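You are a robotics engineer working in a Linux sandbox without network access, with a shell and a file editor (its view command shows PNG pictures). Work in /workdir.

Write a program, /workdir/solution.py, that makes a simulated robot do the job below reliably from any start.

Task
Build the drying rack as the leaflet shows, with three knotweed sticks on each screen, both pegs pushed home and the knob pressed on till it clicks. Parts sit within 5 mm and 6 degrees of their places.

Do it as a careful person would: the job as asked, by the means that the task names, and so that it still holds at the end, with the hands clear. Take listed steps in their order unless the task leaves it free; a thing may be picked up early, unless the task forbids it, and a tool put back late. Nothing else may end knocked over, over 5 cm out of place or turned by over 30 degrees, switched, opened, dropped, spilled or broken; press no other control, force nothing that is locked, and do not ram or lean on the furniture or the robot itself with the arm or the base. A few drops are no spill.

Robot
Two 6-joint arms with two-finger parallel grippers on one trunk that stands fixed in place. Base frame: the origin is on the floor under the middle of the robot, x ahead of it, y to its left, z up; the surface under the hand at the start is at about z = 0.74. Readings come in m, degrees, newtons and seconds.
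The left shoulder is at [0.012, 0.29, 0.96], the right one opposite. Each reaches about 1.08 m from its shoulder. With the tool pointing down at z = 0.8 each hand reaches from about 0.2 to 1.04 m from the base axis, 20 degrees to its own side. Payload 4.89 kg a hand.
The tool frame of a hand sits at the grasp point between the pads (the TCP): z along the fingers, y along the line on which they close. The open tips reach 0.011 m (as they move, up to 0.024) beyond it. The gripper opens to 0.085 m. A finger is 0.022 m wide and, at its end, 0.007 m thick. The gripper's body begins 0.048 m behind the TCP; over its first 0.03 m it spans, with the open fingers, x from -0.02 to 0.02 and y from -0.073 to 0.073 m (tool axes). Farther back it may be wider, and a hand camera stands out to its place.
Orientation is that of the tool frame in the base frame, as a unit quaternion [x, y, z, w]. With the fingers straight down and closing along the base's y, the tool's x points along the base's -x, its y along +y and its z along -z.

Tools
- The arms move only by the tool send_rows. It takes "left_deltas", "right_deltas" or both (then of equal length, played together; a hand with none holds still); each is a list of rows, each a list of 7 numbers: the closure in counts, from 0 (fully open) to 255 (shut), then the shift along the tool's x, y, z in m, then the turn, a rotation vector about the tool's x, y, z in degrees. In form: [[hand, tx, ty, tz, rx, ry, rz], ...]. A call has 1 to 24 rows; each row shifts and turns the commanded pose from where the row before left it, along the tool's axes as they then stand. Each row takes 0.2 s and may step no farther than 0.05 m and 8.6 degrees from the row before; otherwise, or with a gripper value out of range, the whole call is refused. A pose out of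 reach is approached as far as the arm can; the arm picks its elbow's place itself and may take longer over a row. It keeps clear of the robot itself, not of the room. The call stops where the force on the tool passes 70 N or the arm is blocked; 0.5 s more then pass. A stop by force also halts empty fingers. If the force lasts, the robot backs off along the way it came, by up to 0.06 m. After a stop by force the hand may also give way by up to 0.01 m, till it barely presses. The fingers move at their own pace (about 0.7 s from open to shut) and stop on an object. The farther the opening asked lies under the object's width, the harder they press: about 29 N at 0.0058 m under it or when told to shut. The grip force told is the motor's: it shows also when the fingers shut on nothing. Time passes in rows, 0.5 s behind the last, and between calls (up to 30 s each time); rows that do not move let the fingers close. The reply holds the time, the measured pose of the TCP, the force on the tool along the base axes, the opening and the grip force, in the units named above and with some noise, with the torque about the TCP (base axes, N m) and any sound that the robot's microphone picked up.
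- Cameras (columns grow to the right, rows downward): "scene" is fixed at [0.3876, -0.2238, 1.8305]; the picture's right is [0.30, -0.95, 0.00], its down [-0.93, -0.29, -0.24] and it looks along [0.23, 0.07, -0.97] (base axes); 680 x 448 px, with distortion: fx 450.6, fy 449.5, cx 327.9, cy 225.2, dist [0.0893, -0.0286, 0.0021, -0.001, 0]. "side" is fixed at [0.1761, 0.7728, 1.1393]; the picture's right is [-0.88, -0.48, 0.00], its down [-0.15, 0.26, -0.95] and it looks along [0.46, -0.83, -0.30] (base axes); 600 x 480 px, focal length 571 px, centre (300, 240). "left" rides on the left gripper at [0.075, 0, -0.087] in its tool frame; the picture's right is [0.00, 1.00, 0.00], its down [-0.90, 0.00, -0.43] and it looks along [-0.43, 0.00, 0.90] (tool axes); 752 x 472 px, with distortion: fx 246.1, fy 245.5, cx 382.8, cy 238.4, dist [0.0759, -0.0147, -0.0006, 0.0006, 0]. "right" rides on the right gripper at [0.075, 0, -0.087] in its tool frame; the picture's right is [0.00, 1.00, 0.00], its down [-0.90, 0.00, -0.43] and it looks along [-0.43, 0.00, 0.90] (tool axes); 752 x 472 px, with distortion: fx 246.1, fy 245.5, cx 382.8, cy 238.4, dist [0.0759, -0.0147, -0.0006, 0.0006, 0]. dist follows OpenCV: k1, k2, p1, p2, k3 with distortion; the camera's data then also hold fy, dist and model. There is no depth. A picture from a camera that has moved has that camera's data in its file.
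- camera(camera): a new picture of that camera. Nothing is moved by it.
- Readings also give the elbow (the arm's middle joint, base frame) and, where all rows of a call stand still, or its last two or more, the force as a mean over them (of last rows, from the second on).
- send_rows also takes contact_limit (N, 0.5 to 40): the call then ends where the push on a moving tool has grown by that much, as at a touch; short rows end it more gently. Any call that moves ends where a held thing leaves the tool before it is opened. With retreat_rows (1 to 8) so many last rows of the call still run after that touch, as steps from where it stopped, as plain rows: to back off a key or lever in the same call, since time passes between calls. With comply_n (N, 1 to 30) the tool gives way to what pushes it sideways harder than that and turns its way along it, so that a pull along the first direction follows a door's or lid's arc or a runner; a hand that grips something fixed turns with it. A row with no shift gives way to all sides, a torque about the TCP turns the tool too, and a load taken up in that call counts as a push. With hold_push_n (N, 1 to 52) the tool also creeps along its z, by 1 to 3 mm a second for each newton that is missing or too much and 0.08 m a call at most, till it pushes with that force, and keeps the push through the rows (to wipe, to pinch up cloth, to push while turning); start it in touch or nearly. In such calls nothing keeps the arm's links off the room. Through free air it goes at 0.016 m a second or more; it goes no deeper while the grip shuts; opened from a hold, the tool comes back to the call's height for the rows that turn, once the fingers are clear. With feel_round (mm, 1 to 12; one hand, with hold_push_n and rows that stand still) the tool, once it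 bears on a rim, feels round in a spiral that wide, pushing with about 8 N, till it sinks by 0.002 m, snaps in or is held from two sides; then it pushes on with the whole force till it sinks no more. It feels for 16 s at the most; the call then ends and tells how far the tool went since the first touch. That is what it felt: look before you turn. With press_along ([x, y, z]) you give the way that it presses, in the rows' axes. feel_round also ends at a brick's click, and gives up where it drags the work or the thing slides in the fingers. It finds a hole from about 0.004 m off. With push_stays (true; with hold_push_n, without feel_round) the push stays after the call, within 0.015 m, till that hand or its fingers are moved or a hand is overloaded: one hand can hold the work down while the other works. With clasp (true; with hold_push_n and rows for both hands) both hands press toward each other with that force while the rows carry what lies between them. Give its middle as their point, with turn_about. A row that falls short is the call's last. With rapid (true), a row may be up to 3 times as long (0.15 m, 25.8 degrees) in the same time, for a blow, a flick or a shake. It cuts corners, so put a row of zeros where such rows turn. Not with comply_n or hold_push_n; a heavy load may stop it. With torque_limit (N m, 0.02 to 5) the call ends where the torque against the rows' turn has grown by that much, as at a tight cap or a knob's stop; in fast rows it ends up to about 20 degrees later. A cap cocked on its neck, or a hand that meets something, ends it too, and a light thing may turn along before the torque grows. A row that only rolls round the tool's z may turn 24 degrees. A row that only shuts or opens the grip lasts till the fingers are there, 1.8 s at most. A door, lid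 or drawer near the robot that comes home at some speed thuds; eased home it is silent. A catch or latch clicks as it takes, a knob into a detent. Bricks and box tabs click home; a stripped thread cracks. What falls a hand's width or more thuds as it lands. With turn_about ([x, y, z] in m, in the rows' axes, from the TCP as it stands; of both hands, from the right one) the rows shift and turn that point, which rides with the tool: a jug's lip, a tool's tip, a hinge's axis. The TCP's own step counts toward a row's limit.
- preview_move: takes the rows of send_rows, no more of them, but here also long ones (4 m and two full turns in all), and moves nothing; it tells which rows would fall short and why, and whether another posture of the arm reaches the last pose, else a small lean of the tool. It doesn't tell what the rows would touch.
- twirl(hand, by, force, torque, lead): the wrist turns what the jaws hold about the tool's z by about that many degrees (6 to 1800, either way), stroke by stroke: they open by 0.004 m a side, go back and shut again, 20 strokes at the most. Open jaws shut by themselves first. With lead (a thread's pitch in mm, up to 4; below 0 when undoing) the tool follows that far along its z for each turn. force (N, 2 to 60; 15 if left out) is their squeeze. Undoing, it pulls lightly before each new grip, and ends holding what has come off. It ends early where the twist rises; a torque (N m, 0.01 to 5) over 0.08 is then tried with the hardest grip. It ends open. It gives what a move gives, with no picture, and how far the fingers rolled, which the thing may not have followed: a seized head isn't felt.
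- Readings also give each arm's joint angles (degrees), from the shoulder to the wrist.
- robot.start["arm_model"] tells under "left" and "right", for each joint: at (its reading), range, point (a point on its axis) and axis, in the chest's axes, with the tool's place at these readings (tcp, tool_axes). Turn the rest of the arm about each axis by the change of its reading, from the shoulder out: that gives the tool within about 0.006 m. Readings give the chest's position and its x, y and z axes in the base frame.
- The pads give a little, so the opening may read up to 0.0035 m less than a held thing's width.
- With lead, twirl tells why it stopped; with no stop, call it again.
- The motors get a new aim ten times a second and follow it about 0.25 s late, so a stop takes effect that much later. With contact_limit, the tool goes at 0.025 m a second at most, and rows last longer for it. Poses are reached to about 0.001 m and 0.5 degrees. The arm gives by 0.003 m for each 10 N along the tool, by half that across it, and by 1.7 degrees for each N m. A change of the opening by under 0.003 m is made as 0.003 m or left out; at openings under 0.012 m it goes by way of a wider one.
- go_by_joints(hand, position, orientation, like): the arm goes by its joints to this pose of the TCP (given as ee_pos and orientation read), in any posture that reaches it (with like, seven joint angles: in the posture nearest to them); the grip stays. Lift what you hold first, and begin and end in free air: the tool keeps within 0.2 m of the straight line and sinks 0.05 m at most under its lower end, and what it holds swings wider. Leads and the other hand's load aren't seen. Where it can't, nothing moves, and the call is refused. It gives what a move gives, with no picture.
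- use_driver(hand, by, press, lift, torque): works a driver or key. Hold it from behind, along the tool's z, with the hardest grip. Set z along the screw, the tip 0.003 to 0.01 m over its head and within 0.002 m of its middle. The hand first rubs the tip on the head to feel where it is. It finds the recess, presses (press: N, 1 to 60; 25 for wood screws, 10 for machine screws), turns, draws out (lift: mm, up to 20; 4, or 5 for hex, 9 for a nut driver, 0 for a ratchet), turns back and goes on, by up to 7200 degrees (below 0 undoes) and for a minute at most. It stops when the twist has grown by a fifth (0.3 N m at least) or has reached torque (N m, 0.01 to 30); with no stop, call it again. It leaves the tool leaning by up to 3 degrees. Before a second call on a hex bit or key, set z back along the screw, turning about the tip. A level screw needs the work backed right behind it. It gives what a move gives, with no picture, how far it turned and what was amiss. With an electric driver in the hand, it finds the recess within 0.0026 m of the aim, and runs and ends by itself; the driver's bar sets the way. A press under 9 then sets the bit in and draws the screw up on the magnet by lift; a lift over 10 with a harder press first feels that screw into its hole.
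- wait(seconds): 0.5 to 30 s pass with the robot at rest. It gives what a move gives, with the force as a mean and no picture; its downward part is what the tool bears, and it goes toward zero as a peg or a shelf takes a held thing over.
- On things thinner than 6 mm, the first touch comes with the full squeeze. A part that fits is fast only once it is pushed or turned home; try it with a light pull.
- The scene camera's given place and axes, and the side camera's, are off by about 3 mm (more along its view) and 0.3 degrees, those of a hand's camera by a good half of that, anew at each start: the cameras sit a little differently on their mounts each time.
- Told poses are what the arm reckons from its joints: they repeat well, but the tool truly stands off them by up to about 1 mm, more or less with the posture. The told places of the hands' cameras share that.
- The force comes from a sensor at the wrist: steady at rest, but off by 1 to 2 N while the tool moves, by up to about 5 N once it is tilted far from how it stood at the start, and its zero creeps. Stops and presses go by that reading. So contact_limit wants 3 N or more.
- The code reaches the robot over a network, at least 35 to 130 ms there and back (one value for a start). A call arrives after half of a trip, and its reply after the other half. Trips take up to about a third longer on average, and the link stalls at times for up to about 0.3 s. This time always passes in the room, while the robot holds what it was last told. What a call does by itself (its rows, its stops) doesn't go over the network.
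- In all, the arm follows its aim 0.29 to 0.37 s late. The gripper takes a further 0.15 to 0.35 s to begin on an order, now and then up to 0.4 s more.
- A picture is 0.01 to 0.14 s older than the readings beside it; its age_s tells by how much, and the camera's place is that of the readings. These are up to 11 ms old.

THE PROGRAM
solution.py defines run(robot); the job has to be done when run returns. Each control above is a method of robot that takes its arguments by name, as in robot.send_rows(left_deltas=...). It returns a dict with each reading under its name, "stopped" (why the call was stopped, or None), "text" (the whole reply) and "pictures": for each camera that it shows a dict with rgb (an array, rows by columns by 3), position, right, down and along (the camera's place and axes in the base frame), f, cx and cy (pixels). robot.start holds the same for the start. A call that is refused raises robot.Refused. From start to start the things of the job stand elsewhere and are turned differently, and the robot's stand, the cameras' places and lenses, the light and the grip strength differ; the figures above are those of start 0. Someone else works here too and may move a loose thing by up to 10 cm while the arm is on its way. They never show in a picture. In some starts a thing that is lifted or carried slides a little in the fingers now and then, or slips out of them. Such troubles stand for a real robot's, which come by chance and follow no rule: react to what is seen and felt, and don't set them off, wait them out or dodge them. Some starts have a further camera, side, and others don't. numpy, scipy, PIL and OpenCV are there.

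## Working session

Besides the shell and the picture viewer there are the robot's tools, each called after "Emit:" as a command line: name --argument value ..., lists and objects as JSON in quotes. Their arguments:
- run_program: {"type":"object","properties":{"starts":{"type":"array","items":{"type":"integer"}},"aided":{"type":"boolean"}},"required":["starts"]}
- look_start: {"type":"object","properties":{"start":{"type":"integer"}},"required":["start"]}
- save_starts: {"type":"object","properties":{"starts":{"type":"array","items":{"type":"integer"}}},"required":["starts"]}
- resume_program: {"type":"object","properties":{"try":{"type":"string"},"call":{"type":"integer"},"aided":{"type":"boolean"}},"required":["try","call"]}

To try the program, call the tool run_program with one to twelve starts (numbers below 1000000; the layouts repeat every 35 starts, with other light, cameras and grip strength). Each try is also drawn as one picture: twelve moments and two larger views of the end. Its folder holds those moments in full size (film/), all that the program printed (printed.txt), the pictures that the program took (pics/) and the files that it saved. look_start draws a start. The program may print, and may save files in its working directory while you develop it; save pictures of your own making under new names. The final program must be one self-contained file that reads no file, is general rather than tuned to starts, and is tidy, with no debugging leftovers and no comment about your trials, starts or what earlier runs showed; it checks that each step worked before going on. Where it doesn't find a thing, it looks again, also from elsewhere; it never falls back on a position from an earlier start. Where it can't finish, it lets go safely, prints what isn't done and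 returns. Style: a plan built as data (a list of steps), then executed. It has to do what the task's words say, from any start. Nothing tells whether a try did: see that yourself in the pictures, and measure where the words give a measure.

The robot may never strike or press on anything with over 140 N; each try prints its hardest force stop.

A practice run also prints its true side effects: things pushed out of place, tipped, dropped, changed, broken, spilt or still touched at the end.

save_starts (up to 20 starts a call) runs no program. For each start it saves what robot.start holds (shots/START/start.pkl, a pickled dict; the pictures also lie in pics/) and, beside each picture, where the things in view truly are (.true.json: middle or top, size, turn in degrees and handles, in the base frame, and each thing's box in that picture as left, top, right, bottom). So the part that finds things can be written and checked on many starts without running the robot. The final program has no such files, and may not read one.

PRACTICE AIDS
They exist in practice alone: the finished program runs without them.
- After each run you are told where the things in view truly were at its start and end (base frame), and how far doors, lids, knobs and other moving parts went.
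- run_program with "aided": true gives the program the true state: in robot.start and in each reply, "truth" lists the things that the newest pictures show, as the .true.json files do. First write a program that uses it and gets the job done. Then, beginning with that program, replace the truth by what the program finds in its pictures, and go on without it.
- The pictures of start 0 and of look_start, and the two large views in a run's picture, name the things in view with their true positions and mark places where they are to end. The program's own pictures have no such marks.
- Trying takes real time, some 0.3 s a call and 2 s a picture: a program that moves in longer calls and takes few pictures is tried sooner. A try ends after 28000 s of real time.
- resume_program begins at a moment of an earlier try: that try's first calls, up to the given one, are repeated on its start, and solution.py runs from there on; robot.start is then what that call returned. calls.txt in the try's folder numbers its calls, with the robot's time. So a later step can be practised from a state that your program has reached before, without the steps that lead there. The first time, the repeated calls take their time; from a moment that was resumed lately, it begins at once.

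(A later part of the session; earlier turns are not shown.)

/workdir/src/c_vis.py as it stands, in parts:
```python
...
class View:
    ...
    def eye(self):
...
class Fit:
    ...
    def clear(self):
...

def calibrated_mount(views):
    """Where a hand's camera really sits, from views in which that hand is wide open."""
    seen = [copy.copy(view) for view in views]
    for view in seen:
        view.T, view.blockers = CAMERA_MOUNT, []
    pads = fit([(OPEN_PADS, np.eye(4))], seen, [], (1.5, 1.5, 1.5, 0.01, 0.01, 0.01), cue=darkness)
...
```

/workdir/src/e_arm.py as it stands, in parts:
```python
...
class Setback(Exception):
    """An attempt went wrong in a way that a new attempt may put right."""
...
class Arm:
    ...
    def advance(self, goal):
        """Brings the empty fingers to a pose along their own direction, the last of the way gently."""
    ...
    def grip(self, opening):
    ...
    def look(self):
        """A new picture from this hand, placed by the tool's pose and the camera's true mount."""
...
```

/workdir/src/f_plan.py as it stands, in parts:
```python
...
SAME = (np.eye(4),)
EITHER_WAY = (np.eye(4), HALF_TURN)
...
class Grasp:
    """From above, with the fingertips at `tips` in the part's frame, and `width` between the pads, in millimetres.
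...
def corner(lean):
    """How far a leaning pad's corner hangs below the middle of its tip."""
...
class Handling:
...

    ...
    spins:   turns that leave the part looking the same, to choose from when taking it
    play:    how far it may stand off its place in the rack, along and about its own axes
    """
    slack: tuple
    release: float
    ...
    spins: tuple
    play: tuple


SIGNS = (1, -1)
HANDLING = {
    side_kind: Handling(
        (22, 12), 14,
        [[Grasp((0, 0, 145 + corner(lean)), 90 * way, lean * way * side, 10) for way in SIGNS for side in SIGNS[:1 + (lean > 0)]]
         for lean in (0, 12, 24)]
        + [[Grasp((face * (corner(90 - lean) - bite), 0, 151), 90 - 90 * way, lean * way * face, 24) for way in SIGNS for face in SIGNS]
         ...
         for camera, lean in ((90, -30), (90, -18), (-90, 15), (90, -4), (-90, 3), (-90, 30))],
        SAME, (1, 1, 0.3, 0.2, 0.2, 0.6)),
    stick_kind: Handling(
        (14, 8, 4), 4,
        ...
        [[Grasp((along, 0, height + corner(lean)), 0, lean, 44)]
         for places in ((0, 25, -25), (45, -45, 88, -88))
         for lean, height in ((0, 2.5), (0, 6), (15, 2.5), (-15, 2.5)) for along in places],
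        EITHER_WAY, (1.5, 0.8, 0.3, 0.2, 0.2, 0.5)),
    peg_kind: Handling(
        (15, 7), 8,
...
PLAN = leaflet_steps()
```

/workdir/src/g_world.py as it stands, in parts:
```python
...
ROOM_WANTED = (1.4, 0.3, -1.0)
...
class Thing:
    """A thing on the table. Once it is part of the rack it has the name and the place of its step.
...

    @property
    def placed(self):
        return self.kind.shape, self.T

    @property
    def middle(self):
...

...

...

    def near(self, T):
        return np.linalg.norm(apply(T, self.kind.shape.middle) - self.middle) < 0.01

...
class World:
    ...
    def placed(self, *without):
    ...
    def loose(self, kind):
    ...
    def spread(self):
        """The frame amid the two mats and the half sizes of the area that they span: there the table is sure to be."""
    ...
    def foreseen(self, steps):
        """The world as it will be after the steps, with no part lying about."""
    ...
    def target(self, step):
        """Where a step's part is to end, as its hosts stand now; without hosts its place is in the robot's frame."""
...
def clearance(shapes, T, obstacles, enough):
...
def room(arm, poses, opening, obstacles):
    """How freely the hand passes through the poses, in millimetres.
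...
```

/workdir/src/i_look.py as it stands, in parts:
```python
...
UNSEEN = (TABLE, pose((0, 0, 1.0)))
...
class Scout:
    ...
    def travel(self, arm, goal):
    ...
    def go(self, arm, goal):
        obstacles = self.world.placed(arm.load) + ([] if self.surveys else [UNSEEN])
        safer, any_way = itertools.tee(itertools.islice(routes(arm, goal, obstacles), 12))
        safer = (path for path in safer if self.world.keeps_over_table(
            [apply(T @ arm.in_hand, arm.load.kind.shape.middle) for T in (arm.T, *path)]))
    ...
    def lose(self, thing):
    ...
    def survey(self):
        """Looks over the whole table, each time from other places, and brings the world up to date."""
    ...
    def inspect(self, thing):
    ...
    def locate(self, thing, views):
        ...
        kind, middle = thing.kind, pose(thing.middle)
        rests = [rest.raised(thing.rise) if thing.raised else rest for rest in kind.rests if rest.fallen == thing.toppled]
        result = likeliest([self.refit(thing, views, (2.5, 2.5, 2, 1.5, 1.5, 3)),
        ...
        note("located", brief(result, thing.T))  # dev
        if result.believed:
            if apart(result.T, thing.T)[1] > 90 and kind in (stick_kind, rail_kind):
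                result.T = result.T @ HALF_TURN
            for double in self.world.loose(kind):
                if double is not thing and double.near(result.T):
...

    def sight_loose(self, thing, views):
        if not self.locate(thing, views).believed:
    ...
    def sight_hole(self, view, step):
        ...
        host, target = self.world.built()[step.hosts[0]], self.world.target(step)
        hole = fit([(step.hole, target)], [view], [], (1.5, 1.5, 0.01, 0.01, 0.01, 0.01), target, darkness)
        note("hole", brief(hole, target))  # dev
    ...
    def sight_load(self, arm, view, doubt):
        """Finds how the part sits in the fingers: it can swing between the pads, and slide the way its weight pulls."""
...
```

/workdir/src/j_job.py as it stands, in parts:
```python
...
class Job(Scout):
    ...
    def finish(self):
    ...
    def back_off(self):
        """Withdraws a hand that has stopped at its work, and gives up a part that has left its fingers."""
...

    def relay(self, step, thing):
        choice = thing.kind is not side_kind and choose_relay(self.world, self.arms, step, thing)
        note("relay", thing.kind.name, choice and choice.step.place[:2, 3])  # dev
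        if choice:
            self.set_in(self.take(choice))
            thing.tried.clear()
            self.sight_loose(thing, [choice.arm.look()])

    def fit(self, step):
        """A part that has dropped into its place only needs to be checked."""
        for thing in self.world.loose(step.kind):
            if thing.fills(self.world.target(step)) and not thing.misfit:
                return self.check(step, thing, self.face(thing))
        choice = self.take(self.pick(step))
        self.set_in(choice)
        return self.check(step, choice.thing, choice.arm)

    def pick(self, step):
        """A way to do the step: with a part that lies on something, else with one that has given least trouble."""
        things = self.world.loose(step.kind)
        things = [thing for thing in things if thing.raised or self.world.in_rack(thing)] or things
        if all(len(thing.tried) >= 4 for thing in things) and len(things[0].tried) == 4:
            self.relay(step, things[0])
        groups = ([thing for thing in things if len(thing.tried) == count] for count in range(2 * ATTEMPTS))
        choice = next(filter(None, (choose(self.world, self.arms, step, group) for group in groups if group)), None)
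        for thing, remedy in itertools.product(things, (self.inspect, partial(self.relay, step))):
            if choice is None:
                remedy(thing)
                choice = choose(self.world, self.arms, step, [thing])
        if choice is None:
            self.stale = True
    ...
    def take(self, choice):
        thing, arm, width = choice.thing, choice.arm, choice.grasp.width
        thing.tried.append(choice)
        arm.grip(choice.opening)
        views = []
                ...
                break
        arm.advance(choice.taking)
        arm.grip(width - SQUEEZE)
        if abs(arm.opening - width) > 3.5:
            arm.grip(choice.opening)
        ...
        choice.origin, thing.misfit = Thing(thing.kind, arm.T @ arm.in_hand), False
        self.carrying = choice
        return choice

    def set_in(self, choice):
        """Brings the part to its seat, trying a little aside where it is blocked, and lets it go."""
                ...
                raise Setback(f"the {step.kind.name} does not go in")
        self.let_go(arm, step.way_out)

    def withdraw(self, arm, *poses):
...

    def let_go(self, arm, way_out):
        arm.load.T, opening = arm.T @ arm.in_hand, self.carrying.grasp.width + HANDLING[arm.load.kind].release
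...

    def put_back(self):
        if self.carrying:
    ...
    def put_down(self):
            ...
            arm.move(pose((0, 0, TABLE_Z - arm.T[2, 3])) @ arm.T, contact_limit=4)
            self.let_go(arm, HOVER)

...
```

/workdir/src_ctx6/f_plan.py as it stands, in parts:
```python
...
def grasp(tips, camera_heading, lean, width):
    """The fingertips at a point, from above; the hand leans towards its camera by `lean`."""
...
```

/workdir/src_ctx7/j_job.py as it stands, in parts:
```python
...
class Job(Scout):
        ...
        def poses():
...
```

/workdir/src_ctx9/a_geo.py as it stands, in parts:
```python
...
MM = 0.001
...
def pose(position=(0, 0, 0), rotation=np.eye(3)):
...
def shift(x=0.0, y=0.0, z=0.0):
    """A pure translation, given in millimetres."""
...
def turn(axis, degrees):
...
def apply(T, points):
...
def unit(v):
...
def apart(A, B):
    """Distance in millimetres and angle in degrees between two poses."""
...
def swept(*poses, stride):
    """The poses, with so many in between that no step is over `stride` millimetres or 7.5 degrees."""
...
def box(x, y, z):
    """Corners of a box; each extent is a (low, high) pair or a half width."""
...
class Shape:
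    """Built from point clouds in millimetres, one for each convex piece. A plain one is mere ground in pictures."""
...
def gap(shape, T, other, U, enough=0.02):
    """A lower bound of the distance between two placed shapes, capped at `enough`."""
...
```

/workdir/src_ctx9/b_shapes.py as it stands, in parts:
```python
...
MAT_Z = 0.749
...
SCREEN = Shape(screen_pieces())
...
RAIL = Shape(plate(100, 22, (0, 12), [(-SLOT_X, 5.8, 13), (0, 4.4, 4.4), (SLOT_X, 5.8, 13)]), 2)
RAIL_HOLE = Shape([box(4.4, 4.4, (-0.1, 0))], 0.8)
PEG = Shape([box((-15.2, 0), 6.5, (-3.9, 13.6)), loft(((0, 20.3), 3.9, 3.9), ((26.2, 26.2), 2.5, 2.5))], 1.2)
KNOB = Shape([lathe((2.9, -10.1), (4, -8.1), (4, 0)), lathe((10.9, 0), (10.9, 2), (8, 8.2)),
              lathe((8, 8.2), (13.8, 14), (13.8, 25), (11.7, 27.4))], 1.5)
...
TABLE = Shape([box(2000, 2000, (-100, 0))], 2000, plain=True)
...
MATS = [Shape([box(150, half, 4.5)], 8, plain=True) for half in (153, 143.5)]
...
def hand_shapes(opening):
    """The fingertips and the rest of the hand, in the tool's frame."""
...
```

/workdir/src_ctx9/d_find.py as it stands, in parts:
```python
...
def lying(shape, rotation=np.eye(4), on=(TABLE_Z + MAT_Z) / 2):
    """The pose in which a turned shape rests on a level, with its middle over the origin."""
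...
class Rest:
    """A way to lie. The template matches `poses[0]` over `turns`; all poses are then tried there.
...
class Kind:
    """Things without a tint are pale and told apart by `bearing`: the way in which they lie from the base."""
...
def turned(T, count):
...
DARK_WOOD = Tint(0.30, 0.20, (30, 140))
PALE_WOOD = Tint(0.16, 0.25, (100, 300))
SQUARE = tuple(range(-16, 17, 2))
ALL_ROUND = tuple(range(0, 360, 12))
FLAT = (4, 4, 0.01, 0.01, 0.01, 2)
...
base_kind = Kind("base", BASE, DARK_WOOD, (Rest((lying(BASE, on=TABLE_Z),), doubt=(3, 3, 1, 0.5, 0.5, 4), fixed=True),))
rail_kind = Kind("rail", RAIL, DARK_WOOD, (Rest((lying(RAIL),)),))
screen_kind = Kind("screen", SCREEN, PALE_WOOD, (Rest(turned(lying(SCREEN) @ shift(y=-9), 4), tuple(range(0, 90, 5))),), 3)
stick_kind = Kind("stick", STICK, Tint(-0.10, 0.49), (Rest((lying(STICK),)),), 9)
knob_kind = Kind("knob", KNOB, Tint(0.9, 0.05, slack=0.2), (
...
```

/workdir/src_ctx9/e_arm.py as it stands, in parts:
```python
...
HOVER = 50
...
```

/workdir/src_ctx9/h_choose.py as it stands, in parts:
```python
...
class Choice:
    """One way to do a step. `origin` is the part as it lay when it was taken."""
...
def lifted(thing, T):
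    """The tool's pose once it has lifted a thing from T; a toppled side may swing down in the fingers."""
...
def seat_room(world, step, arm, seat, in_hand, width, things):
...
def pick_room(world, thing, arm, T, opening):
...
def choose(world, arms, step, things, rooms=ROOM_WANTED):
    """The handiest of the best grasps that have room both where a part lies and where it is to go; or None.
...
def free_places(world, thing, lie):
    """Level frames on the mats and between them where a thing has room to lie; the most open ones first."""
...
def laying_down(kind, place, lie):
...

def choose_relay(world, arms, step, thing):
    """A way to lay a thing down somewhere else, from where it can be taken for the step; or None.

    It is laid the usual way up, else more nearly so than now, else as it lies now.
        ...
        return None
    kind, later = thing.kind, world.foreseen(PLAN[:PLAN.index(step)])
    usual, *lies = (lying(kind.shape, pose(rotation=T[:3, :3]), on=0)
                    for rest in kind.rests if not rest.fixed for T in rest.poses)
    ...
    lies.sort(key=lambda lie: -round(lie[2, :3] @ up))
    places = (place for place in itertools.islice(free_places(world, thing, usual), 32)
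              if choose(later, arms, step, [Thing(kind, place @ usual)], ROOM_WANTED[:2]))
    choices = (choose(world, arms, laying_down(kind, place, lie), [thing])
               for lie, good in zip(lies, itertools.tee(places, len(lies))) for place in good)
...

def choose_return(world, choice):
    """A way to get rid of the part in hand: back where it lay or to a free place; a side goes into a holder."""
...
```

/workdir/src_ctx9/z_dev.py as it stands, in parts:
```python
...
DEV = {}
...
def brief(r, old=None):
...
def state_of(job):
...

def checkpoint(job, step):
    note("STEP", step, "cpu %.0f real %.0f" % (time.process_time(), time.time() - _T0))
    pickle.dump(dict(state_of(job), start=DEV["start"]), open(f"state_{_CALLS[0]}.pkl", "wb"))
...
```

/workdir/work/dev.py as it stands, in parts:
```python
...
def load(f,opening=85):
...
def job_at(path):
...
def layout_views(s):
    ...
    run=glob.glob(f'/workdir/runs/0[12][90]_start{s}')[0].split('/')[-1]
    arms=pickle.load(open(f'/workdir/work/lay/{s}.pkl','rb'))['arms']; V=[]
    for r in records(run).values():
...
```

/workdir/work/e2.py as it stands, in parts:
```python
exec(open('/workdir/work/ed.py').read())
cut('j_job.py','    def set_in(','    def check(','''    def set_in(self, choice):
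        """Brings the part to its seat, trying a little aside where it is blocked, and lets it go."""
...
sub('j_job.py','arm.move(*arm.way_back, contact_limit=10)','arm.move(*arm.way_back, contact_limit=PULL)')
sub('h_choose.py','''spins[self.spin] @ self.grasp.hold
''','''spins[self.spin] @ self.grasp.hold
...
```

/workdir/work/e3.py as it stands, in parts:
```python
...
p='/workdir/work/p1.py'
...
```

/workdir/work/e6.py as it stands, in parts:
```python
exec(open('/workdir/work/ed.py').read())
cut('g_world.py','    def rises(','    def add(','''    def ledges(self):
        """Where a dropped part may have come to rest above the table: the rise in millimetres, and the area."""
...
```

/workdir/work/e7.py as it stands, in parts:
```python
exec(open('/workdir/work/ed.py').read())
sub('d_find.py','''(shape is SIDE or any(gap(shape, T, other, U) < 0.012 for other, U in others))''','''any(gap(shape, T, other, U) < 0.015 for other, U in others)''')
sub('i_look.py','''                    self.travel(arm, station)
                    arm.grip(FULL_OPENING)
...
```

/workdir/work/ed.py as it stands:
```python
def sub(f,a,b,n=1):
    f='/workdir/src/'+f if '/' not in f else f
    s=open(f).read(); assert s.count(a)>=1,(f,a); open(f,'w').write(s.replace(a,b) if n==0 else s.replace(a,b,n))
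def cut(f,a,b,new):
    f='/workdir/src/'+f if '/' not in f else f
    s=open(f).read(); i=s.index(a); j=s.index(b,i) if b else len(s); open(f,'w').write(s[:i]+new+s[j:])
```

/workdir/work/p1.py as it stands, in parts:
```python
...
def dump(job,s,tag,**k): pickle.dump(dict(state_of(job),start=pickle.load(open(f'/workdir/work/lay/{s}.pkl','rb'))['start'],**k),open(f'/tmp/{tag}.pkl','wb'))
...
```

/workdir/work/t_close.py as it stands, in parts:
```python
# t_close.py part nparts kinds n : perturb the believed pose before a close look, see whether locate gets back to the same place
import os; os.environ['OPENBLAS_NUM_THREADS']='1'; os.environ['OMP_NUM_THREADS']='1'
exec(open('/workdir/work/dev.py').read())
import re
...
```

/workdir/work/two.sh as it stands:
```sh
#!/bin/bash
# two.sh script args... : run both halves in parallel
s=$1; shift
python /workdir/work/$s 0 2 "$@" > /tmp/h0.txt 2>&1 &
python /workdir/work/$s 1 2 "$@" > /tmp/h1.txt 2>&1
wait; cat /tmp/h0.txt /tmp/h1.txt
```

```bash
cd /workdir; cat > /tmp/e1.py <<'EOF'
exec(open('/workdir/work/ed.py').read())
sub('f_plan.py','''for places in ((0, 25, -25), (45, -45, 88, -88))''','''for places in ((0, 25, -25), (45, -45, 62, -62, 80, -80))''')
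EOF
python /tmp/e1.py; cat > work/mc.py <<'EOF'
# mc.py part parts n : move the part of a random step by up to 8 cm, see whether the planner can take it
import os; os.environ['OPENBLAS_NUM_THREADS']='1'; os.environ['OMP_NUM_THREADS']='1'
exec(open('/workdir/work/dev.py').read())
cv2.setNumThreads(1)
os.chdir('/tmp')
note=lambda *a:None
part,parts,n=map(int,sys.argv[1:4]); stat=Counter()
names=(sys.argv[4] if len(sys.argv)>4 else 'screen,stick,rail,peg,knob').split(',')
for s in range(35)[part::parts]:
    rng=np.random.default_rng(s)
    for name in names*n:
        job=job_at(f'/workdir/work/lay/{s}.pkl'); w=job.world
        steps=[x for x in PLAN if x.action=='fit' and x.kind.name==name]; step=steps[rng.integers(len(steps))]
        for x in PLAN[:PLAN.index(step)]:
            if x.action=='fit':
                L=w.loose(x.kind); t=L[rng.integers(len(L))] if L else Thing(x.kind,np.eye(4))
                if not L: w.things.append(t)
                t.T=w.target(x); t.name,t.place=x.name,x.place
        L=w.loose(step.kind)
        if not L: continue
        t=L[rng.integers(len(L))]; T0=t.T; others=w.placed(t)
        for _ in range(200):
            d,a=rng.uniform(20,80),rng.uniform(0,7); M=pose(apply(T0,t.kind.shape.middle))
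            T=shift(d*np.cos(a),d*np.sin(a))@M@turn(Z,rng.uniform(-15,15))@inv(M)@T0
            fr,sz=w.spread(); pts=apply(inv(fr)@T,t.kind.shape.sketch)
            if pts[:,0].min()>-0.17 and all(gap(t.kind.shape,shift(z=1.5)@T,o,U)>(1.5*MM if not o.plain else 0) for o,U in others) and any(gap(t.kind.shape,T,o,U)<2*MM for o,U in others if o.plain): break
        else: continue
        t.T=T; t0=time.time()
        c=choose(w,job.arms,step,[t]); how='direct'
        if c is None: c=choose_relay(w,job.arms,step,t); how='relay' if c else 'NONE'
        stat[name,how]+=1
        if how=='NONE':
            near=sorted((round(gap(t.kind.shape,T,o,U,0.05)*1000),next((k for k,v in globals().items() if v is o and k.isupper()),'mat')) for o,U in others if o is not TABLE and o not in MATS)[:3]
            print(s,step.name,near,'%.0fs'%(time.time()-t0),flush=True)
            pickle.dump(dict(state_of(job),start=pickle.load(open(f'/workdir/work/lay/{s}.pkl','rb'))['start'],step=step.name,idx=w.things.index(t)),open(f'/tmp/mc_{s}_{name}.pkl','wb'))
print(sorted(stat.items()))
EOF
time work/two.sh mc.py 1
```

```text
6 second peg [(35, 'LEAFLET'), (50, 'BASE'), (50, 'CLEATS')] 1s
[(('knob', 'direct'), 18), (('peg', 'NONE'), 1), (('peg', 'direct'), 17), (('rail', 'direct'), 16), (('screen', 'direct'), 17), (('stick', 'direct'), 18)]
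19 front stick of the bottom screen [(9, 'CLEATS'), (50, 'BASE'), (50, 'KNOB')] 5s
[(('knob', 'direct'), 16), (('peg', 'direct'), 16), (('rail', 'direct'), 16), (('screen', 'direct'), 14), (('stick', 'NONE'), 1), (('stick', 'direct'), 14)]
real	0m28.403s
user	0m54.669s
sys	0m0.112s
```

```bash
cd /workdir; time work/two.sh mc.py 8
```

```text
0 knob [(6, 'LEAFLET'), (50, 'BASE'), (50, 'CLEATS')] 4s
6 second peg [(35, 'LEAFLET'), (50, 'BASE'), (50, 'CLEATS')] 1s
14 middle screen [(13, 'BASE'), (13, 'STICK'), (25, 'SCREEN')] 0s
20 front stick of the top screen [(5, 'BASE'), (17, 'SIDE'), (31, 'SCREEN')] 6s
34 bottom screen [(3, 'KNOB'), (50, 'BASE'), (50, 'CLEATS')] 0s
[(('knob', 'NONE'), 1), (('knob', 'direct'), 143), (('peg', 'NONE'), 1), (('peg', 'direct'), 140), (('peg', 'relay'), 3), (('rail', 'direct'), 128), (('screen', 'NONE'), 2), (('screen', 'direct'), 129), (('stick', 'NONE'), 1), (('stick', 'direct'), 140)]
1 middle screen [(15, 'BASE'), (17, 'SCREEN'), (25, 'SIDE')] 0s
17 middle stick of the middle screen [(19, 'BASE'), (26, 'LEAFLET'), (31, 'SIDE')] 4s
19 front stick of the bottom screen [(9, 'CLEATS'), (50, 'BASE'), (50, 'KNOB')] 4s
25 back stick of the top screen [(17, 'LEAFLET'), (50, 'BASE'), (50, 'CLEATS')] 2s
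[(('knob', 'direct'), 128), (('peg', 'direct'), 128), (('peg', 'relay'), 3), (('rail', 'direct'), 128), (('screen', 'NONE'), 1), (('screen', 'direct'), 120), (('stick', 'NONE'), 3), (('stick', 'direct'), 119), (('stick', 'relay'), 5)]
real	4m25.180s
user	8m35.236s
sys	0m0.175s
```

```bash
cd /workdir; grep -A12 "STEP fit the bottom screen" runs/030_start300/log.txt | cut -c1-210 | grep -v "refit\|TEXT"; grep -A30 "STEP fit the bottom screen" runs/030_start300/log.txt | grep " mv " | cut -c1-200; grep -A22 "STEP fit the rail" runs/030_start300/log.txt | grep " mv " | cut -c1-200;  grep -h "out of reach" runs/030_start307/log.txt | cut -c1-400 | head -3
```

```text
[102] STEP fit the bottom screen cpu 55 real 361
[102] choice right wanted 1.4 rank 0 90 -30 spin 0 opening 32 seat 0
[103]   mv r 1  t 175.2 [661.8, -223.4, 988.0] err [-0.4, 0.1, 0.2] 0.11 F [-0.4, 0.0, -0.1] w 31.7 M [-0.01, -0.05, -0.02] 
[105]   mv r 24  t 181.1 [650.6, -103.5, 1009.7] err [-0.3, -0.0, -0.6] 0.06 F [-0.1, -0.2, 0.4] w 31.7 M [0.04, 0.03, 0.02] 
[106]   mv r 24  t 186.7 [592.7, 38.8, 1017.0] err [-0.4, -0.4, 0.1] 0.16 F [0.5, -0.3, 0.9] w 31.7 M [0.05, 0.23, 0.07] 
[107]   mv r 7  t 188.9 [586.6, 49.8, 822.2] err [0.1, 0.1, 0.8] 0.29 F [0.5, 0.7, 1.6] w 31.7 M [-0.08, 0.28, 0.01] 
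[108]   pic r told-tool [0.88, 0.23, 0.75] 0.11
[108] settled e0.00 c0.00 n0 at [696.3, 49.9, 748.9] h-89.4 d[-0.1, 0.0, 0.3] r[-0.1, 0.3, 0.0]
[109]   mv r 1  t 190.4 [598.6, 49.4, 800.1] err [-0.2, 0.5, 0.2] 0.17 F [-0.1, 0.1, 1.6] w 31.7 M [-0.02, 0.2, 0.04] 
[110]   mv r 1 {'contact_limit': 6} t 192.2 [610.9, 48.5, 778.3] err [-0.5, -0.5, 0.0] 0.17 F [0.2, -0.3, 1.7] w 31.7 M [0.03, 0.27, 0.07] 
[103]   mv r 1  t 175.2 [661.8, -223.4, 988.0] err [-0.4, 0.1, 0.2] 0.11 F [-0.4, 0.0, -0.1] w 31.7 M [-0.01, -0.05, -0.02] 
[105]   mv r 24  t 181.1 [650.6, -103.5, 1009.7] err [-0.3, -0.0, -0.6] 0.06 F [-0.1, -0.2, 0.4] w 31.7 M [0.04, 0.03, 0.02] 
[106]   mv r 24  t 186.7 [592.7, 38.8, 1017.0] err [-0.4, -0.4, 0.1] 0.16 F [0.5, -0.3, 0.9] w 31.7 M [0.05, 0.23, 0.07] 
[107]   mv r 7  t 188.9 [586.6, 49.8, 822.2] err [0.1, 0.1, 0.8] 0.29 F [0.5, 0.7, 1.6] w 31.7 M [-0.08, 0.28, 0.01] 
[109]   mv r 1  t 190.4 [598.6, 49.4, 800.1] err [-0.2, 0.5, 0.2] 0.17 F [-0.1, 0.1, 1.6] w 31.7 M [-0.02, 0.2, 0.04] 
[110]   mv r 1 {'contact_limit': 6} t 192.2 [610.9, 48.5, 778.3] err [-0.5, -0.5, 0.0] 0.17 F [0.2, -0.3, 1.7] w 31.7 M [0.03, 0.27, 0.07] 
[111]   mv r 1  t 194.5 [610.9, 48.5, 778.4] err [-0.3, -0.3, 0.1] 0.11 F [0.2, 0.0, 1.9] w 15.8 M [-0.01, 0.28, 0.06] 
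[112]   mv r 2  t 195.8 [610.9, 48.8, 828.1] err [0.0, 0.3, -0.3] 0.11 F [0.0, 0.1, 0.0] w 15.8 M [-0.01, 0.16, 0.02] 
[115]   mv r 17  t 201.8 [452.5, -119.7, 824.8] err [-0.2, 0.5, -0.3] 0.43 F [0.1, 1.1, 1.0] w 15.8 M [-0.13, 0.25, -0.04] 
[117]   mv r 1 {'contact_limit': 6} t 204.1 [475.4, -123.5, 822.8] err [0.0, 0.7, -0.6] 0.33 F [0.8, 0.1, 0.5] w 15.8 M [-0.02, 0.28, 0.03] 
[337]   mv r 1  t 589.9 [710.3, -149.0, 952.4] err [-0.3, 0.1, 0.3] 0.0 F [0.9, 0.2, -0.5] w 59.8 M [-0.04, 0.12, -0.01] 
[339]   mv r 21  t 595.2 [604.9, -469.3, 823.6] err [1.0, -0.6, 0.0] 0.28 F [0.2, 0.4, 0.1] w 59.8 M [-0.06, 0.02, 0.0] 
[341]   mv r 1  t 596.7 [604.9, -470.2, 798.3] err [0.5, -0.2, 0.1] 0.28 F [0.0, -0.2, 1.1] w 59.8 M [0.02, -0.01, 0.0] 
[342]   mv r 1 {'contact_limit': 6} t 598.5 [604.9, -470.4, 773.6] err [0.4, -0.4, 0.4] 0.16 F [0.3, 0.2, 0.5] w 59.8 M [-0.03, 0.04, 0.0] 
[343]   mv r 1  t 600.1 [604.9, -470.3, 773.6] err [0.2, -0.2, 0.3] 0.1 F [0.6, 0.3, 0.7] w 43.9 M [-0.05, 0.06, 0.0] 
[344]   mv r 2  t 601.3 [604.8, -470.2, 823.2] err [-0.1, 0.1, -0.4] 0.0 F [0.1, 0.2, -1.2] w 43.9 M [-0.02, 0.0, -0.02] 
[347]   mv r 18  t 606.3 [673.9, -158.2, 998.9] err [-0.5, 0.0, 0.5] 0.21 F [0.4, -0.2, -0.4] w 43.9 M [0.04, 0.04, -0.01] 
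[364]   TEXT right hand out of reach, approached as far as the arm can: row 10 (row 10: the arm would meet the other arm; short by 0.012 m and 0.0 degrees)
[364] SETBACK fit the second peg stopped on the way (out of reach)
```

```bash
cd /workdir; cp -r src src_ctx10a; cat > /tmp/e1.py <<'EOF'
exec(open('/workdir/work/ed.py').read())
sub('b_shapes.py','''RAIL_HOLE = Shape([box(4.4, 4.4, (-0.1, 0))], 0.8)
''','''RAIL_HOLE = Shape([box(4.4, 4.4, (-0.1, 0))], 0.8)
RAIL_OVER = shift(z=12) @ turn(X, 180)
''')
sub('d_find.py','''rail_kind = Kind("rail", RAIL, DARK_WOOD, (Rest((lying(RAIL),)),))
screen_kind = Kind("screen", SCREEN, PALE_WOOD, (Rest(turned(lying(SCREEN) @ shift(y=-9), 4), tuple(range(0, 90, 5))),), 3)
''','''rail_kind = Kind("rail", RAIL, DARK_WOOD, (Rest((lying(RAIL),)), Rest((lying(RAIL, RAIL_OVER),), fallen=True, odds=0.9)))
screen_kind = Kind("screen", SCREEN, PALE_WOOD, (
    Rest(turned(lying(SCREEN) @ shift(y=-9), 4), QUARTER),
    Rest(turned(lying(SCREEN, turn(X, 185.5)) @ shift(y=-9), 4), QUARTER, fallen=True)), 3)
''')
sub('d_find.py','''ALL_ROUND =''','''QUARTER = tuple(range(0, 90, 5))
ALL_ROUND =''')
sub('f_plan.py','''    play:    how far it may stand off its place in the rack, along and about its own axes
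    """''','''    play:    how far it may stand off its place in the rack, along and about its own axes
    passes:  pairs of grasps by which two hands turn it over when it lies upside down
    """''')
sub('f_plan.py','''    play: tuple

''','''    play: tuple
    passes: tuple = ()

''')
sub('f_plan.py','''        SAME, (1, 1, 0.3, 0.2, 0.2, 0.6)),
''','''        SAME, (1, 1, 0.3, 0.2, 0.2, 0.6),
        tuple((Grasp((0, -63 - corner(90 - lean), 20 - corner(lean)), -90, lean, 16, roll=180),
               Grasp((58.5 * end, -58.35, 14.5), 90 + 90 * end, -45, 5.5)) for lean in (-45, -30, -10, 15) for end in SIGNS)),
''')
sub('f_plan.py','''        EITHER_WAY, (1.5, 0.8, 0.3, 0.2, 0.2, 0.5)),
''','''        EITHER_WAY, (1.5, 0.8, 0.3, 0.2, 0.2, 0.5),
        tuple((Grasp((along, 0, 10 - corner(lean)), camera, lean, 44, roll=180),
               Grasp((along - np.copysign(52, along), 0, 2 + corner(35)), camera, -35, 44))
              for lean in (-35, -20) for along in (26, -26, 60, -60) for camera in (0, 180))),
''')
sub('g_world.py','''    def near(self, T):''','''    @property
    def overturned(self):
        return self.kind in (screen_kind, rail_kind) and self.T[2, 2] < 0

    def near(self, T):''')
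# choosing
sub('h_choose.py','''def choose_relay(world, arms, step, thing):
    """A way to lay a thing down somewhere else, from where it can be taken for the step; or None.
''','''def good_places(world, arms, step, thing, lie):
    """Free places from which a thing can be taken for the step."""
    later = world.foreseen(PLAN[:PLAN.index(step)])
    return (place for place in itertools.islice(free_places(world, thing, lie), 32)
            if choose(later, arms, step, [Thing(thing.kind, place @ lie)], ROOM_WANTED[:2]))


def choose_relay(world, arms, step, thing):
    """A way to lay a thing down at a good place; or None.
''')
sub('h_choose.py','''    kind, later = thing.kind, world.foreseen(PLAN[:PLAN.index(step)])
''','''    kind = thing.kind
''')
sub('h_choose.py','''    places = (place for place in itertools.islice(free_places(world, thing, usual), 32)
              if choose(later, arms, step, [Thing(kind, place @ usual)], ROOM_WANTED[:2]))
''','''    places = good_places(world, arms, step, thing, usual)
''')
sub('h_choose.py','''def choose_return(''','''def meetings(world, left, right):
    """Poses of a part above the table at which the left and the right hand, with these holds, lean towards each other."""
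    up, across = -unit(left[:3, 2] + right[:3, 2]), unit(right[:3, 2] - left[:3, 2])
    grips = pose((left[:3, 3] + right[:3, 3]) / 2, np.array([np.cross(across, up), across, up]).T)
    x, y, _ = world.spread()[0][:3, 3]
    for z, swing, dx, dy in itertools.product((0.98, 1.08), (0, 30, -30, 55, -55), (0, -0.08), (0, 0.12, -0.12)):
        yield pose((x + dx, y + dy, z)) @ turn(Z, swing) @ inv(grips)


def choose_turnover(world, arms, step, thing):
    """How one hand takes an overturned thing, how the other lays it at a good place, and where they meet; or None."""
    kind, usual = thing.kind, lying(thing.kind.shape, on=0)
    layings = [laying_down(kind, place, usual) for place in itertools.islice(good_places(world, arms, step, thing, usual), 12)]
    others, slack = world.placed(thing), HANDLING[kind].slack[0]

    def can_meet(T, own, other):
        hand = [(shape, T @ other.grasp.hold) for shape in hand_shapes(round(other.opening))]
        path = swept(T @ own.grasp.hold, T @ own.grasp.hold @ shift(z=-HOVER), stride=17)
        return room(own.arm, path, own.opening, others + hand) > 1

    found = []
    for (given, taken), (giver, taker) in itertools.product(HANDLING[kind].passes, (arms, arms[::-1])):
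        openings = (given.width + spare for spare in HANDLING[kind].slack)
        opening = next((o for o in openings if pick_room(world, thing, giver, thing.T @ given.hold, o) > 0), None)
        laying = opening and next(
            (laying for laying in layings if seat_room(world, laying, taker, usual, inv(taken.hold), taken.width, [thing]) > 1), None)
        if laying:
            giving = Choice(step, thing, giver, given, 0, opening, usual)
            taking = Choice(laying, thing, taker, taken, 0, taken.width + slack, usual)
            found += [(giving, taking, T) for T in itertools.islice((
                T for T in meetings(world, *(given.hold, taken.hold)[::1 if giver is arms[0] else -1])
                if clearance([kind.shape], T, others, 0.03) > 0.025 and can_meet(T, giving, taking) and can_meet(T, taking, giving)), 1)]
        if len(found) > len(thing.tried):
            break
    return found[-1] if found else None


def choose_return(''')
# looking
sub('i_look.py','''        obstacles = self.world.placed(arm.load) + ([] if self.surveys else [UNSEEN])
''','''        obstacles = self.world.placed(arm.load) + ([] if self.surveys else [UNSEEN])
        obstacles += [(shape, other.T) for other in self.arms if other is not arm for shape in other.shapes]
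''')
sub('i_look.py','''for rest in kind.rests if rest.fallen == thing.toppled]''','''for rest in kind.rests if thing.strayed or not rest.fallen]''')
sub('i_look.py','''        if result.believed:
            if apart(result.T, thing.T)[1] > 90''','''        if result.believed:
            if kind is rail_kind and thing.strayed:
                result.T = self.way_up(thing, result.T, views)
            if apart(result.T, thing.T)[1] > 90''')
sub('i_look.py','''    def sight_loose(''','''    def way_up(self, rail, T, views):
        """The rail's pose with the right face up: only the knob's hole tells its two faces apart."""
        upright = T if T[2, 2] > 0 else T @ RAIL_OVER
        hole = fit_hole(RAIL_HOLE, upright @ shift(z=12), views, self.world.placed(rail))
        note("way up", brief(hole))  # dev
        overturned = hole.edges < 0.3 if hole.count > 12 else rail.overturned
        return upright @ RAIL_OVER if overturned else upright

    def sight_loose(''')
sub('i_look.py','''fit([(step.hole, target)], [view], [], (1.5, 1.5, 0.01, 0.01, 0.01, 0.01), target, darkness)''','''fit_hole(step.hole, target, [view], [])''')
sub('c_vis.py','''def calibrated_mount''','''def fit_hole(shape, T, views, others):
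    return fit([(shape, T)], views, others, (1.5, 1.5, 0.01, 0.01, 0.01, 0.01), T, darkness)


def calibrated_mount''')
# job
cut('j_job.py','    def relay(self','    def fit(self','''    def relay(self, step, thing):
        if thing.overturned:
            choice = self.turn_over(step, thing)
        else:
            choice = thing.kind is not side_kind and choose_relay(self.world, self.arms, step, thing)
            note("relay", thing.kind.name, choice and choice.step.place[:2, 3])  # dev
            choice = choice and self.take(choice)
        if choice:
            self.set_in(choice)
            thing.tried.clear()
            self.sight_loose(thing, [choice.arm.look()])

    def turn_over(self, step, thing):
        """One hand takes a part that lies upside down and passes it to the other; gives the way to lay it down."""
        giving, taking, meeting = choose_turnover(self.world, self.arms, step, thing)
        giver, taker = giving.arm, taking.arm
        note("turn over", giver.name, giving.grasp, taking.grasp, meeting[:3, 3], taking.step.place[:2, 3])  # dev
        self.take(giving)
        self.withdraw(giver, lifted(thing, giver.T))
        self.sight_load(giver, giver.look(), 1.2)
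        self.travel(giver, meeting @ inv(giver.in_hand))
        self.sight_load(giver, giver.look(), 0.5)
        taker.grip(taking.opening)
        self.go(taker, taking.taking @ shift(z=-HOVER))
        self.seize(taking)
        taking.origin, taker.depth = Thing(thing.kind, taking.step.place @ taking.seat), 0
        self.let_go(giving, HOVER)
        return taking

''')
sub('j_job.py','''        thing, arm, width = choice.thing, choice.arm, choice.grasp.width
        thing.tried.append(choice)
''','''        thing, arm = choice.thing, choice.arm
        thing.tried.append(choice)
''')
sub('j_job.py','''                break
        arm.advance(choice.taking)
''','''                break
        self.seize(choice)
        return choice

    def seize(self, choice):
        thing, arm, width = choice.thing, choice.arm, choice.grasp.width
        arm.advance(choice.taking)
''')
sub('j_job.py','''        self.carrying = choice
        return choice
''','''        self.carrying = choice
''')
sub('j_job.py','''        self.let_go(arm, step.way_out)
''','''        self.let_go(choice, step.way_out)
''')
cut('j_job.py','    def let_go(','    def put_back','''    def let_go(self, choice, way_out):
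        arm = choice.arm
        choice.thing.T, arm.load = arm.T @ arm.in_hand, None
        if self.carrying is choice:
            self.carrying = None
        arm.grip(choice.grasp.width + HANDLING[choice.thing.kind].release)
        self.withdraw(arm, arm.T @ shift(z=-way_out))

''')
sub('j_job.py','''            self.let_go(arm, HOVER)''','''            self.let_go(self.carrying, HOVER)''')
sub('h_choose.py','''    return found[-1] if found else None
''','''    if not found:
        raise Setback(f"the {kind.name} cannot be turned over")
    return found[-1]
''')
sub('h_choose.py',''' and where they meet; or None."""''',''' and where they meet."""''')
EOF
python /tmp/e1.py; cat > work/t_over.py <<'EOF'
import os; os.environ['OPENBLAS_NUM_THREADS']='1'; os.environ['OMP_NUM_THREADS']='1'
exec(open('/workdir/work/dev.py').read())
cv2.setNumThreads(1)
os.chdir('/tmp')
note=lambda *a:None
part,parts=map(int,sys.argv[1:3]); stat=Counter()
for s in range(35)[part::parts]:
    rng=np.random.default_rng(s); out=[]
    for name in ('screen','rail'):
        job=job_at(f'/workdir/work/lay/{s}.pkl'); w=job.world
        steps=[x for x in PLAN if x.action=='fit' and x.kind.name==name]; step=steps[rng.integers(len(steps))]
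        for x in PLAN[:PLAN.index(step)]:
            if x.action=='fit':
                L=w.loose(x.kind); t=L[rng.integers(len(L))] if L else Thing(x.kind,np.eye(4))
                if not L: w.things.append(t)
                t.T=w.target(x); t.name,t.place=x.name,x.place
        t=w.loose(step.kind)[0]; T0=t.T; others=w.placed(t); lie=lying(t.kind.shape,pose(rotation=t.kind.rests[1].poses[0][:3,:3]),on=0)
        for _ in range(400):
            d,a=rng.uniform(0,120),rng.uniform(0,7); m=apply(T0,t.kind.shape.middle)
            T=shift(d*np.cos(a),d*np.sin(a))@pose((*m[:2],MAT_Z))@turn(Z,rng.uniform(0,360))@lie
            fr,sz=w.spread(); pts=apply(inv(fr)@T,t.kind.shape.sketch)
            if pts[:,0].min()>-0.17 and all(gap(t.kind.shape,shift(z=1.5)@T,o,U)>(1.5*MM if not o.plain else 0) for o,U in others) and any(gap(t.kind.shape,T,o,U)<2*MM for o,U in others if o.plain): break
        else: continue
        t.T=T; t0=time.time()
        try:
            g,k,M=choose_turnover(w,job.arms,step,t); out.append(f'{name} {g.arm.name} lean {g.grasp.lean} at {M[:3,3].round(2)} {time.time()-t0:.0f}s'); stat[name,'ok']+=1
        except Setback: out.append(f'{name} NONE {time.time()-t0:.0f}s'); stat[name,'no']+=1
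    print(s,' | '.join(out),flush=True)
print(stat)
EOF
python - <<'EOF'
exec(open('/workdir/work/dev.py').read())
T=lying(SCREEN,turn(X,185.5),on=0); p=apply(T,np.vstack(SCREEN.corners)); print(p[np.argsort(p[:,2])[:14]]*1000)
EOF
time work/two.sh t_over.py
```

```text
[[-69.     44.569   0.   ]
 [ 69.     44.569   0.   ]
 [ 60.    -57.521   0.216]
 [ 52.    -57.521   0.216]
 [-52.    -57.521   0.216]
 [-60.    -57.521   0.216]
 [ 33.2   -58.038   0.367]
 [ 38.8   -58.038   0.367]
 [-33.2   -58.038   0.367]
 [-38.8   -58.038   0.367]
 [ 69.     50.044   0.527]
 [-69.     50.044   0.527]
 [-38.8   -54.455   0.712]
 [-33.2   -54.455   0.712]]
0 screen left lean -45 at [0.63 0.06 0.9 ] 1s | rail right lean -35 at [0.66 0.06 0.97] 1s
2 screen left lean -45 at [0.51 0.02 0.9 ] 1s | rail right lean -35 at [ 0.61 -0.23  0.97] 1s
4 screen left lean -45 at [0.63 0.11 0.9 ] 1s | rail right lean -35 at [0.66 0.11 0.97] 1s
6 screen left lean -10 at [ 0.61 -0.04  0.94] 1s | rail right lean -35 at [0.67 0.05 0.97] 1s
8 screen left lean -45 at [0.68 0.11 0.9 ] 1s | rail right lean -35 at [ 0.63 -0.01  0.97] 1s
10 screen left lean -30 at [0.52 0.11 0.91] 1s | rail left lean -35 at [0.56 0.11 0.97] 1s
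12 screen right lean -45 at [0.73 0.06 0.9 ] 1s | rail right lean -35 at [0.7  0.05 0.97] 2s
14 screen left lean 15 at [0.65 0.03 0.97] 1s | rail right lean -35 at [0.71 0.11 0.97] 1s
16 screen left lean -45 at [0.68 0.06 0.9 ] 1s | rail right lean -35 at [0.71 0.05 0.97] 1s
18 screen left lean -45 at [ 0.63 -0.04  0.9 ] 1s | rail right lean -35 at [ 0.66 -0.29  0.97] 1s
20 screen left lean -45 at [ 0.58 -0.04  0.9 ] 1s | rail right lean -35 at [ 0.61 -0.04  0.97] 1s
22 screen left lean -30 at [0.56 0.02 0.91] 1s | rail right lean -35 at [ 0.61 -0.23  0.97] 1s
24 screen left lean -10 at [ 0.6  -0.02  0.94] 1s | rail right lean -35 at [ 0.66 -0.04  0.97] 1s
26 screen left lean -10 at [ 0.44 -0.07  0.94] 1s | rail right lean -35 at [ 0.5  -0.1   0.93] 1s
28 screen left lean -10 at [0.5  0.03 0.94] 1s | rail right lean -35 at [0.56 0.   0.97] 1s
30 screen left lean -45 at [0.63 0.06 0.9 ] 1s | rail right lean -35 at [0.66 0.06 0.97] 1s
32 screen left lean -45 at [ 0.54 -0.    0.9 ] 1s | rail right lean -35 at [ 0.56 -0.    0.97] 1s
34 screen left lean -45 at [0.54 0.   0.9 ] 0s | rail right lean -35 at [0.57 0.   0.97] 1s
Counter({('screen', 'ok'): 18, ('rail', 'ok'): 18})
1 screen left lean -45 at [ 0.58 -0.04  0.9 ] 1s | rail right lean -35 at [ 0.61 -0.05  0.97] 1s
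3 screen left lean -45 at [0.58 0.05 0.9 ] 1s | rail right lean -35 at [0.61 0.05 0.97] 1s
5 screen left lean -45 at [0.57 0.06 0.9 ] 1s | rail left lean -35 at [0.6  0.07 0.97] 1s
7 screen left lean -45 at [ 0.58 -0.04  0.9 ] 1s | rail right lean -35 at [ 0.61 -0.28  0.97] 1s
9 screen left lean -45 at [0.56 0.11 0.9 ] 1s | rail right lean -35 at [0.66 0.11 0.97] 1s
11 screen left lean -45 at [ 0.59 -0.05  0.9 ] 1s | rail right lean -35 at [ 0.62 -0.05  0.97] 1s
13 screen left lean -10 at [0.55 0.13 0.94] 1s | rail left lean -35 at [0.61 0.11 0.97] 1s
15 screen left lean -10 at [ 0.39 -0.02  0.94] 1s | rail right lean -35 at [ 0.45 -0.29  0.97] 1s
17 screen left lean -45 at [ 0.68 -0.03  0.9 ] 1s | rail right lean -35 at [ 0.71 -0.04  0.97] 1s
19 screen left lean -45 at [ 0.63 -0.09  0.9 ] 1s | rail right lean -35 at [ 0.65 -0.09  0.97] 1s
21 screen left lean -45 at [ 0.64 -0.05  0.9 ] 1s | rail right lean -35 at [ 0.66 -0.29  0.97] 1s
23 screen left lean 15 at [ 0.55 -0.07  0.97] 1s | rail left lean -35 at [0.61 0.02 0.97] 1s
25 screen left lean -45 at [0.63 0.01 0.9 ] 1s | rail right lean -35 at [0.66 0.01 0.97] 1s
27 screen left lean -45 at [0.63 0.01 0.9 ] 1s | rail right lean -35 at [0.66 0.01 0.97] 1s
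29 screen left lean -45 at [0.58 0.01 0.9 ] 1s | rail right lean -35 at [0.6  0.01 0.97] 1s
31 screen left lean -45 at [ 0.54 -0.09  0.9 ] 1s | rail right lean -35 at [ 0.56 -0.09  0.97] 1s
33 screen left lean -10 at [ 0.45 -0.02  0.94] 1s | rail right lean -35 at [ 0.51 -0.04  0.97] 1s
Counter({('screen', 'ok'): 17, ('rail', 'ok'): 17})
real	0m27.182s
user	0m50.721s
sys	0m0.087s
```

```bash
cd /workdir; cat > /tmp/e1.py <<'EOF'
exec(open('/workdir/work/ed.py').read())
sub('z_dev.py','''def checkpoint(job, step):
''','''def flip_on_purpose(job, kind):
    """Turns a part upside down by a reversed handover, then forgets it."""
    g = globals()
    H, keep = HANDLING[kind], (lying, good_places)
    flipped = pose(rotation=kind.rests[1].poses[0][:3, :3])
    HANDLING[kind] = replace(H, passes=tuple((t, a) for a, t in H.passes))
    g["lying"] = lambda shape, rotation=None, on=0: keep[0](shape, flipped, on)
    g["good_places"] = lambda w, a, s, t, lie: free_places(w, t, lie)
    try:
        for thing in job.world.loose(kind):
            try:
                choose_turnover(job.world, job.arms, PLAN[1], thing)
            except Setback:
                continue
            note("FLIP ON PURPOSE", kind.name)
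            job.set_in(job.turn_over(PLAN[1], thing))
            job.lose(thing)
            break
    except Setback as e:
        note("FLIP FAILED", e)
        job.back_off()
    HANDLING[kind], (g["lying"], g["good_places"]) = H, keep


def checkpoint(job, step):
    if DEV.get("flip") and step is PLAN[int(DEV.get("flipat", 1))] and int(os.getcwd().split("start")[-1]) % int(DEV.get("flipmod", 1)) == 0:
        for name in DEV.pop("flip").split(","):
            flip_on_purpose(job, {"screen": screen_kind, "rail": rail_kind}[name])
        if DEV.get("script2"):
            exec(open(DEV["script2"]).read(), dict(globals(), job=job))
''')
EOF
python /tmp/e1.py; cat > work/s_flip.py <<'EOF'
job.survey()
note("AFTER", [(t.kind.name, t.overturned, t.strayed) for t in job.world.things if t.kind in (screen_kind, rail_kind)])
for t in [t for t in job.world.things if t.kind in (screen_kind, rail_kind) and t.strayed]:
    st = next(s for s in PLAN if s.kind is t.kind)
    try:
        job.inspect(t)
        note("INSPECTED", t.kind.name, t.overturned)
        job.relay(st, t)
        note("TURNED", t.kind.name, t.overturned)
    except Setback as e:
        note("SETBACK", e); job.back_off(); job.put_back()
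job.finish()
raise KeyboardInterrupt
EOF
python work/build.py flip=screen,rail script2=/workdir/work/s_flip.py
```

```text
built 2465 lines dev
```

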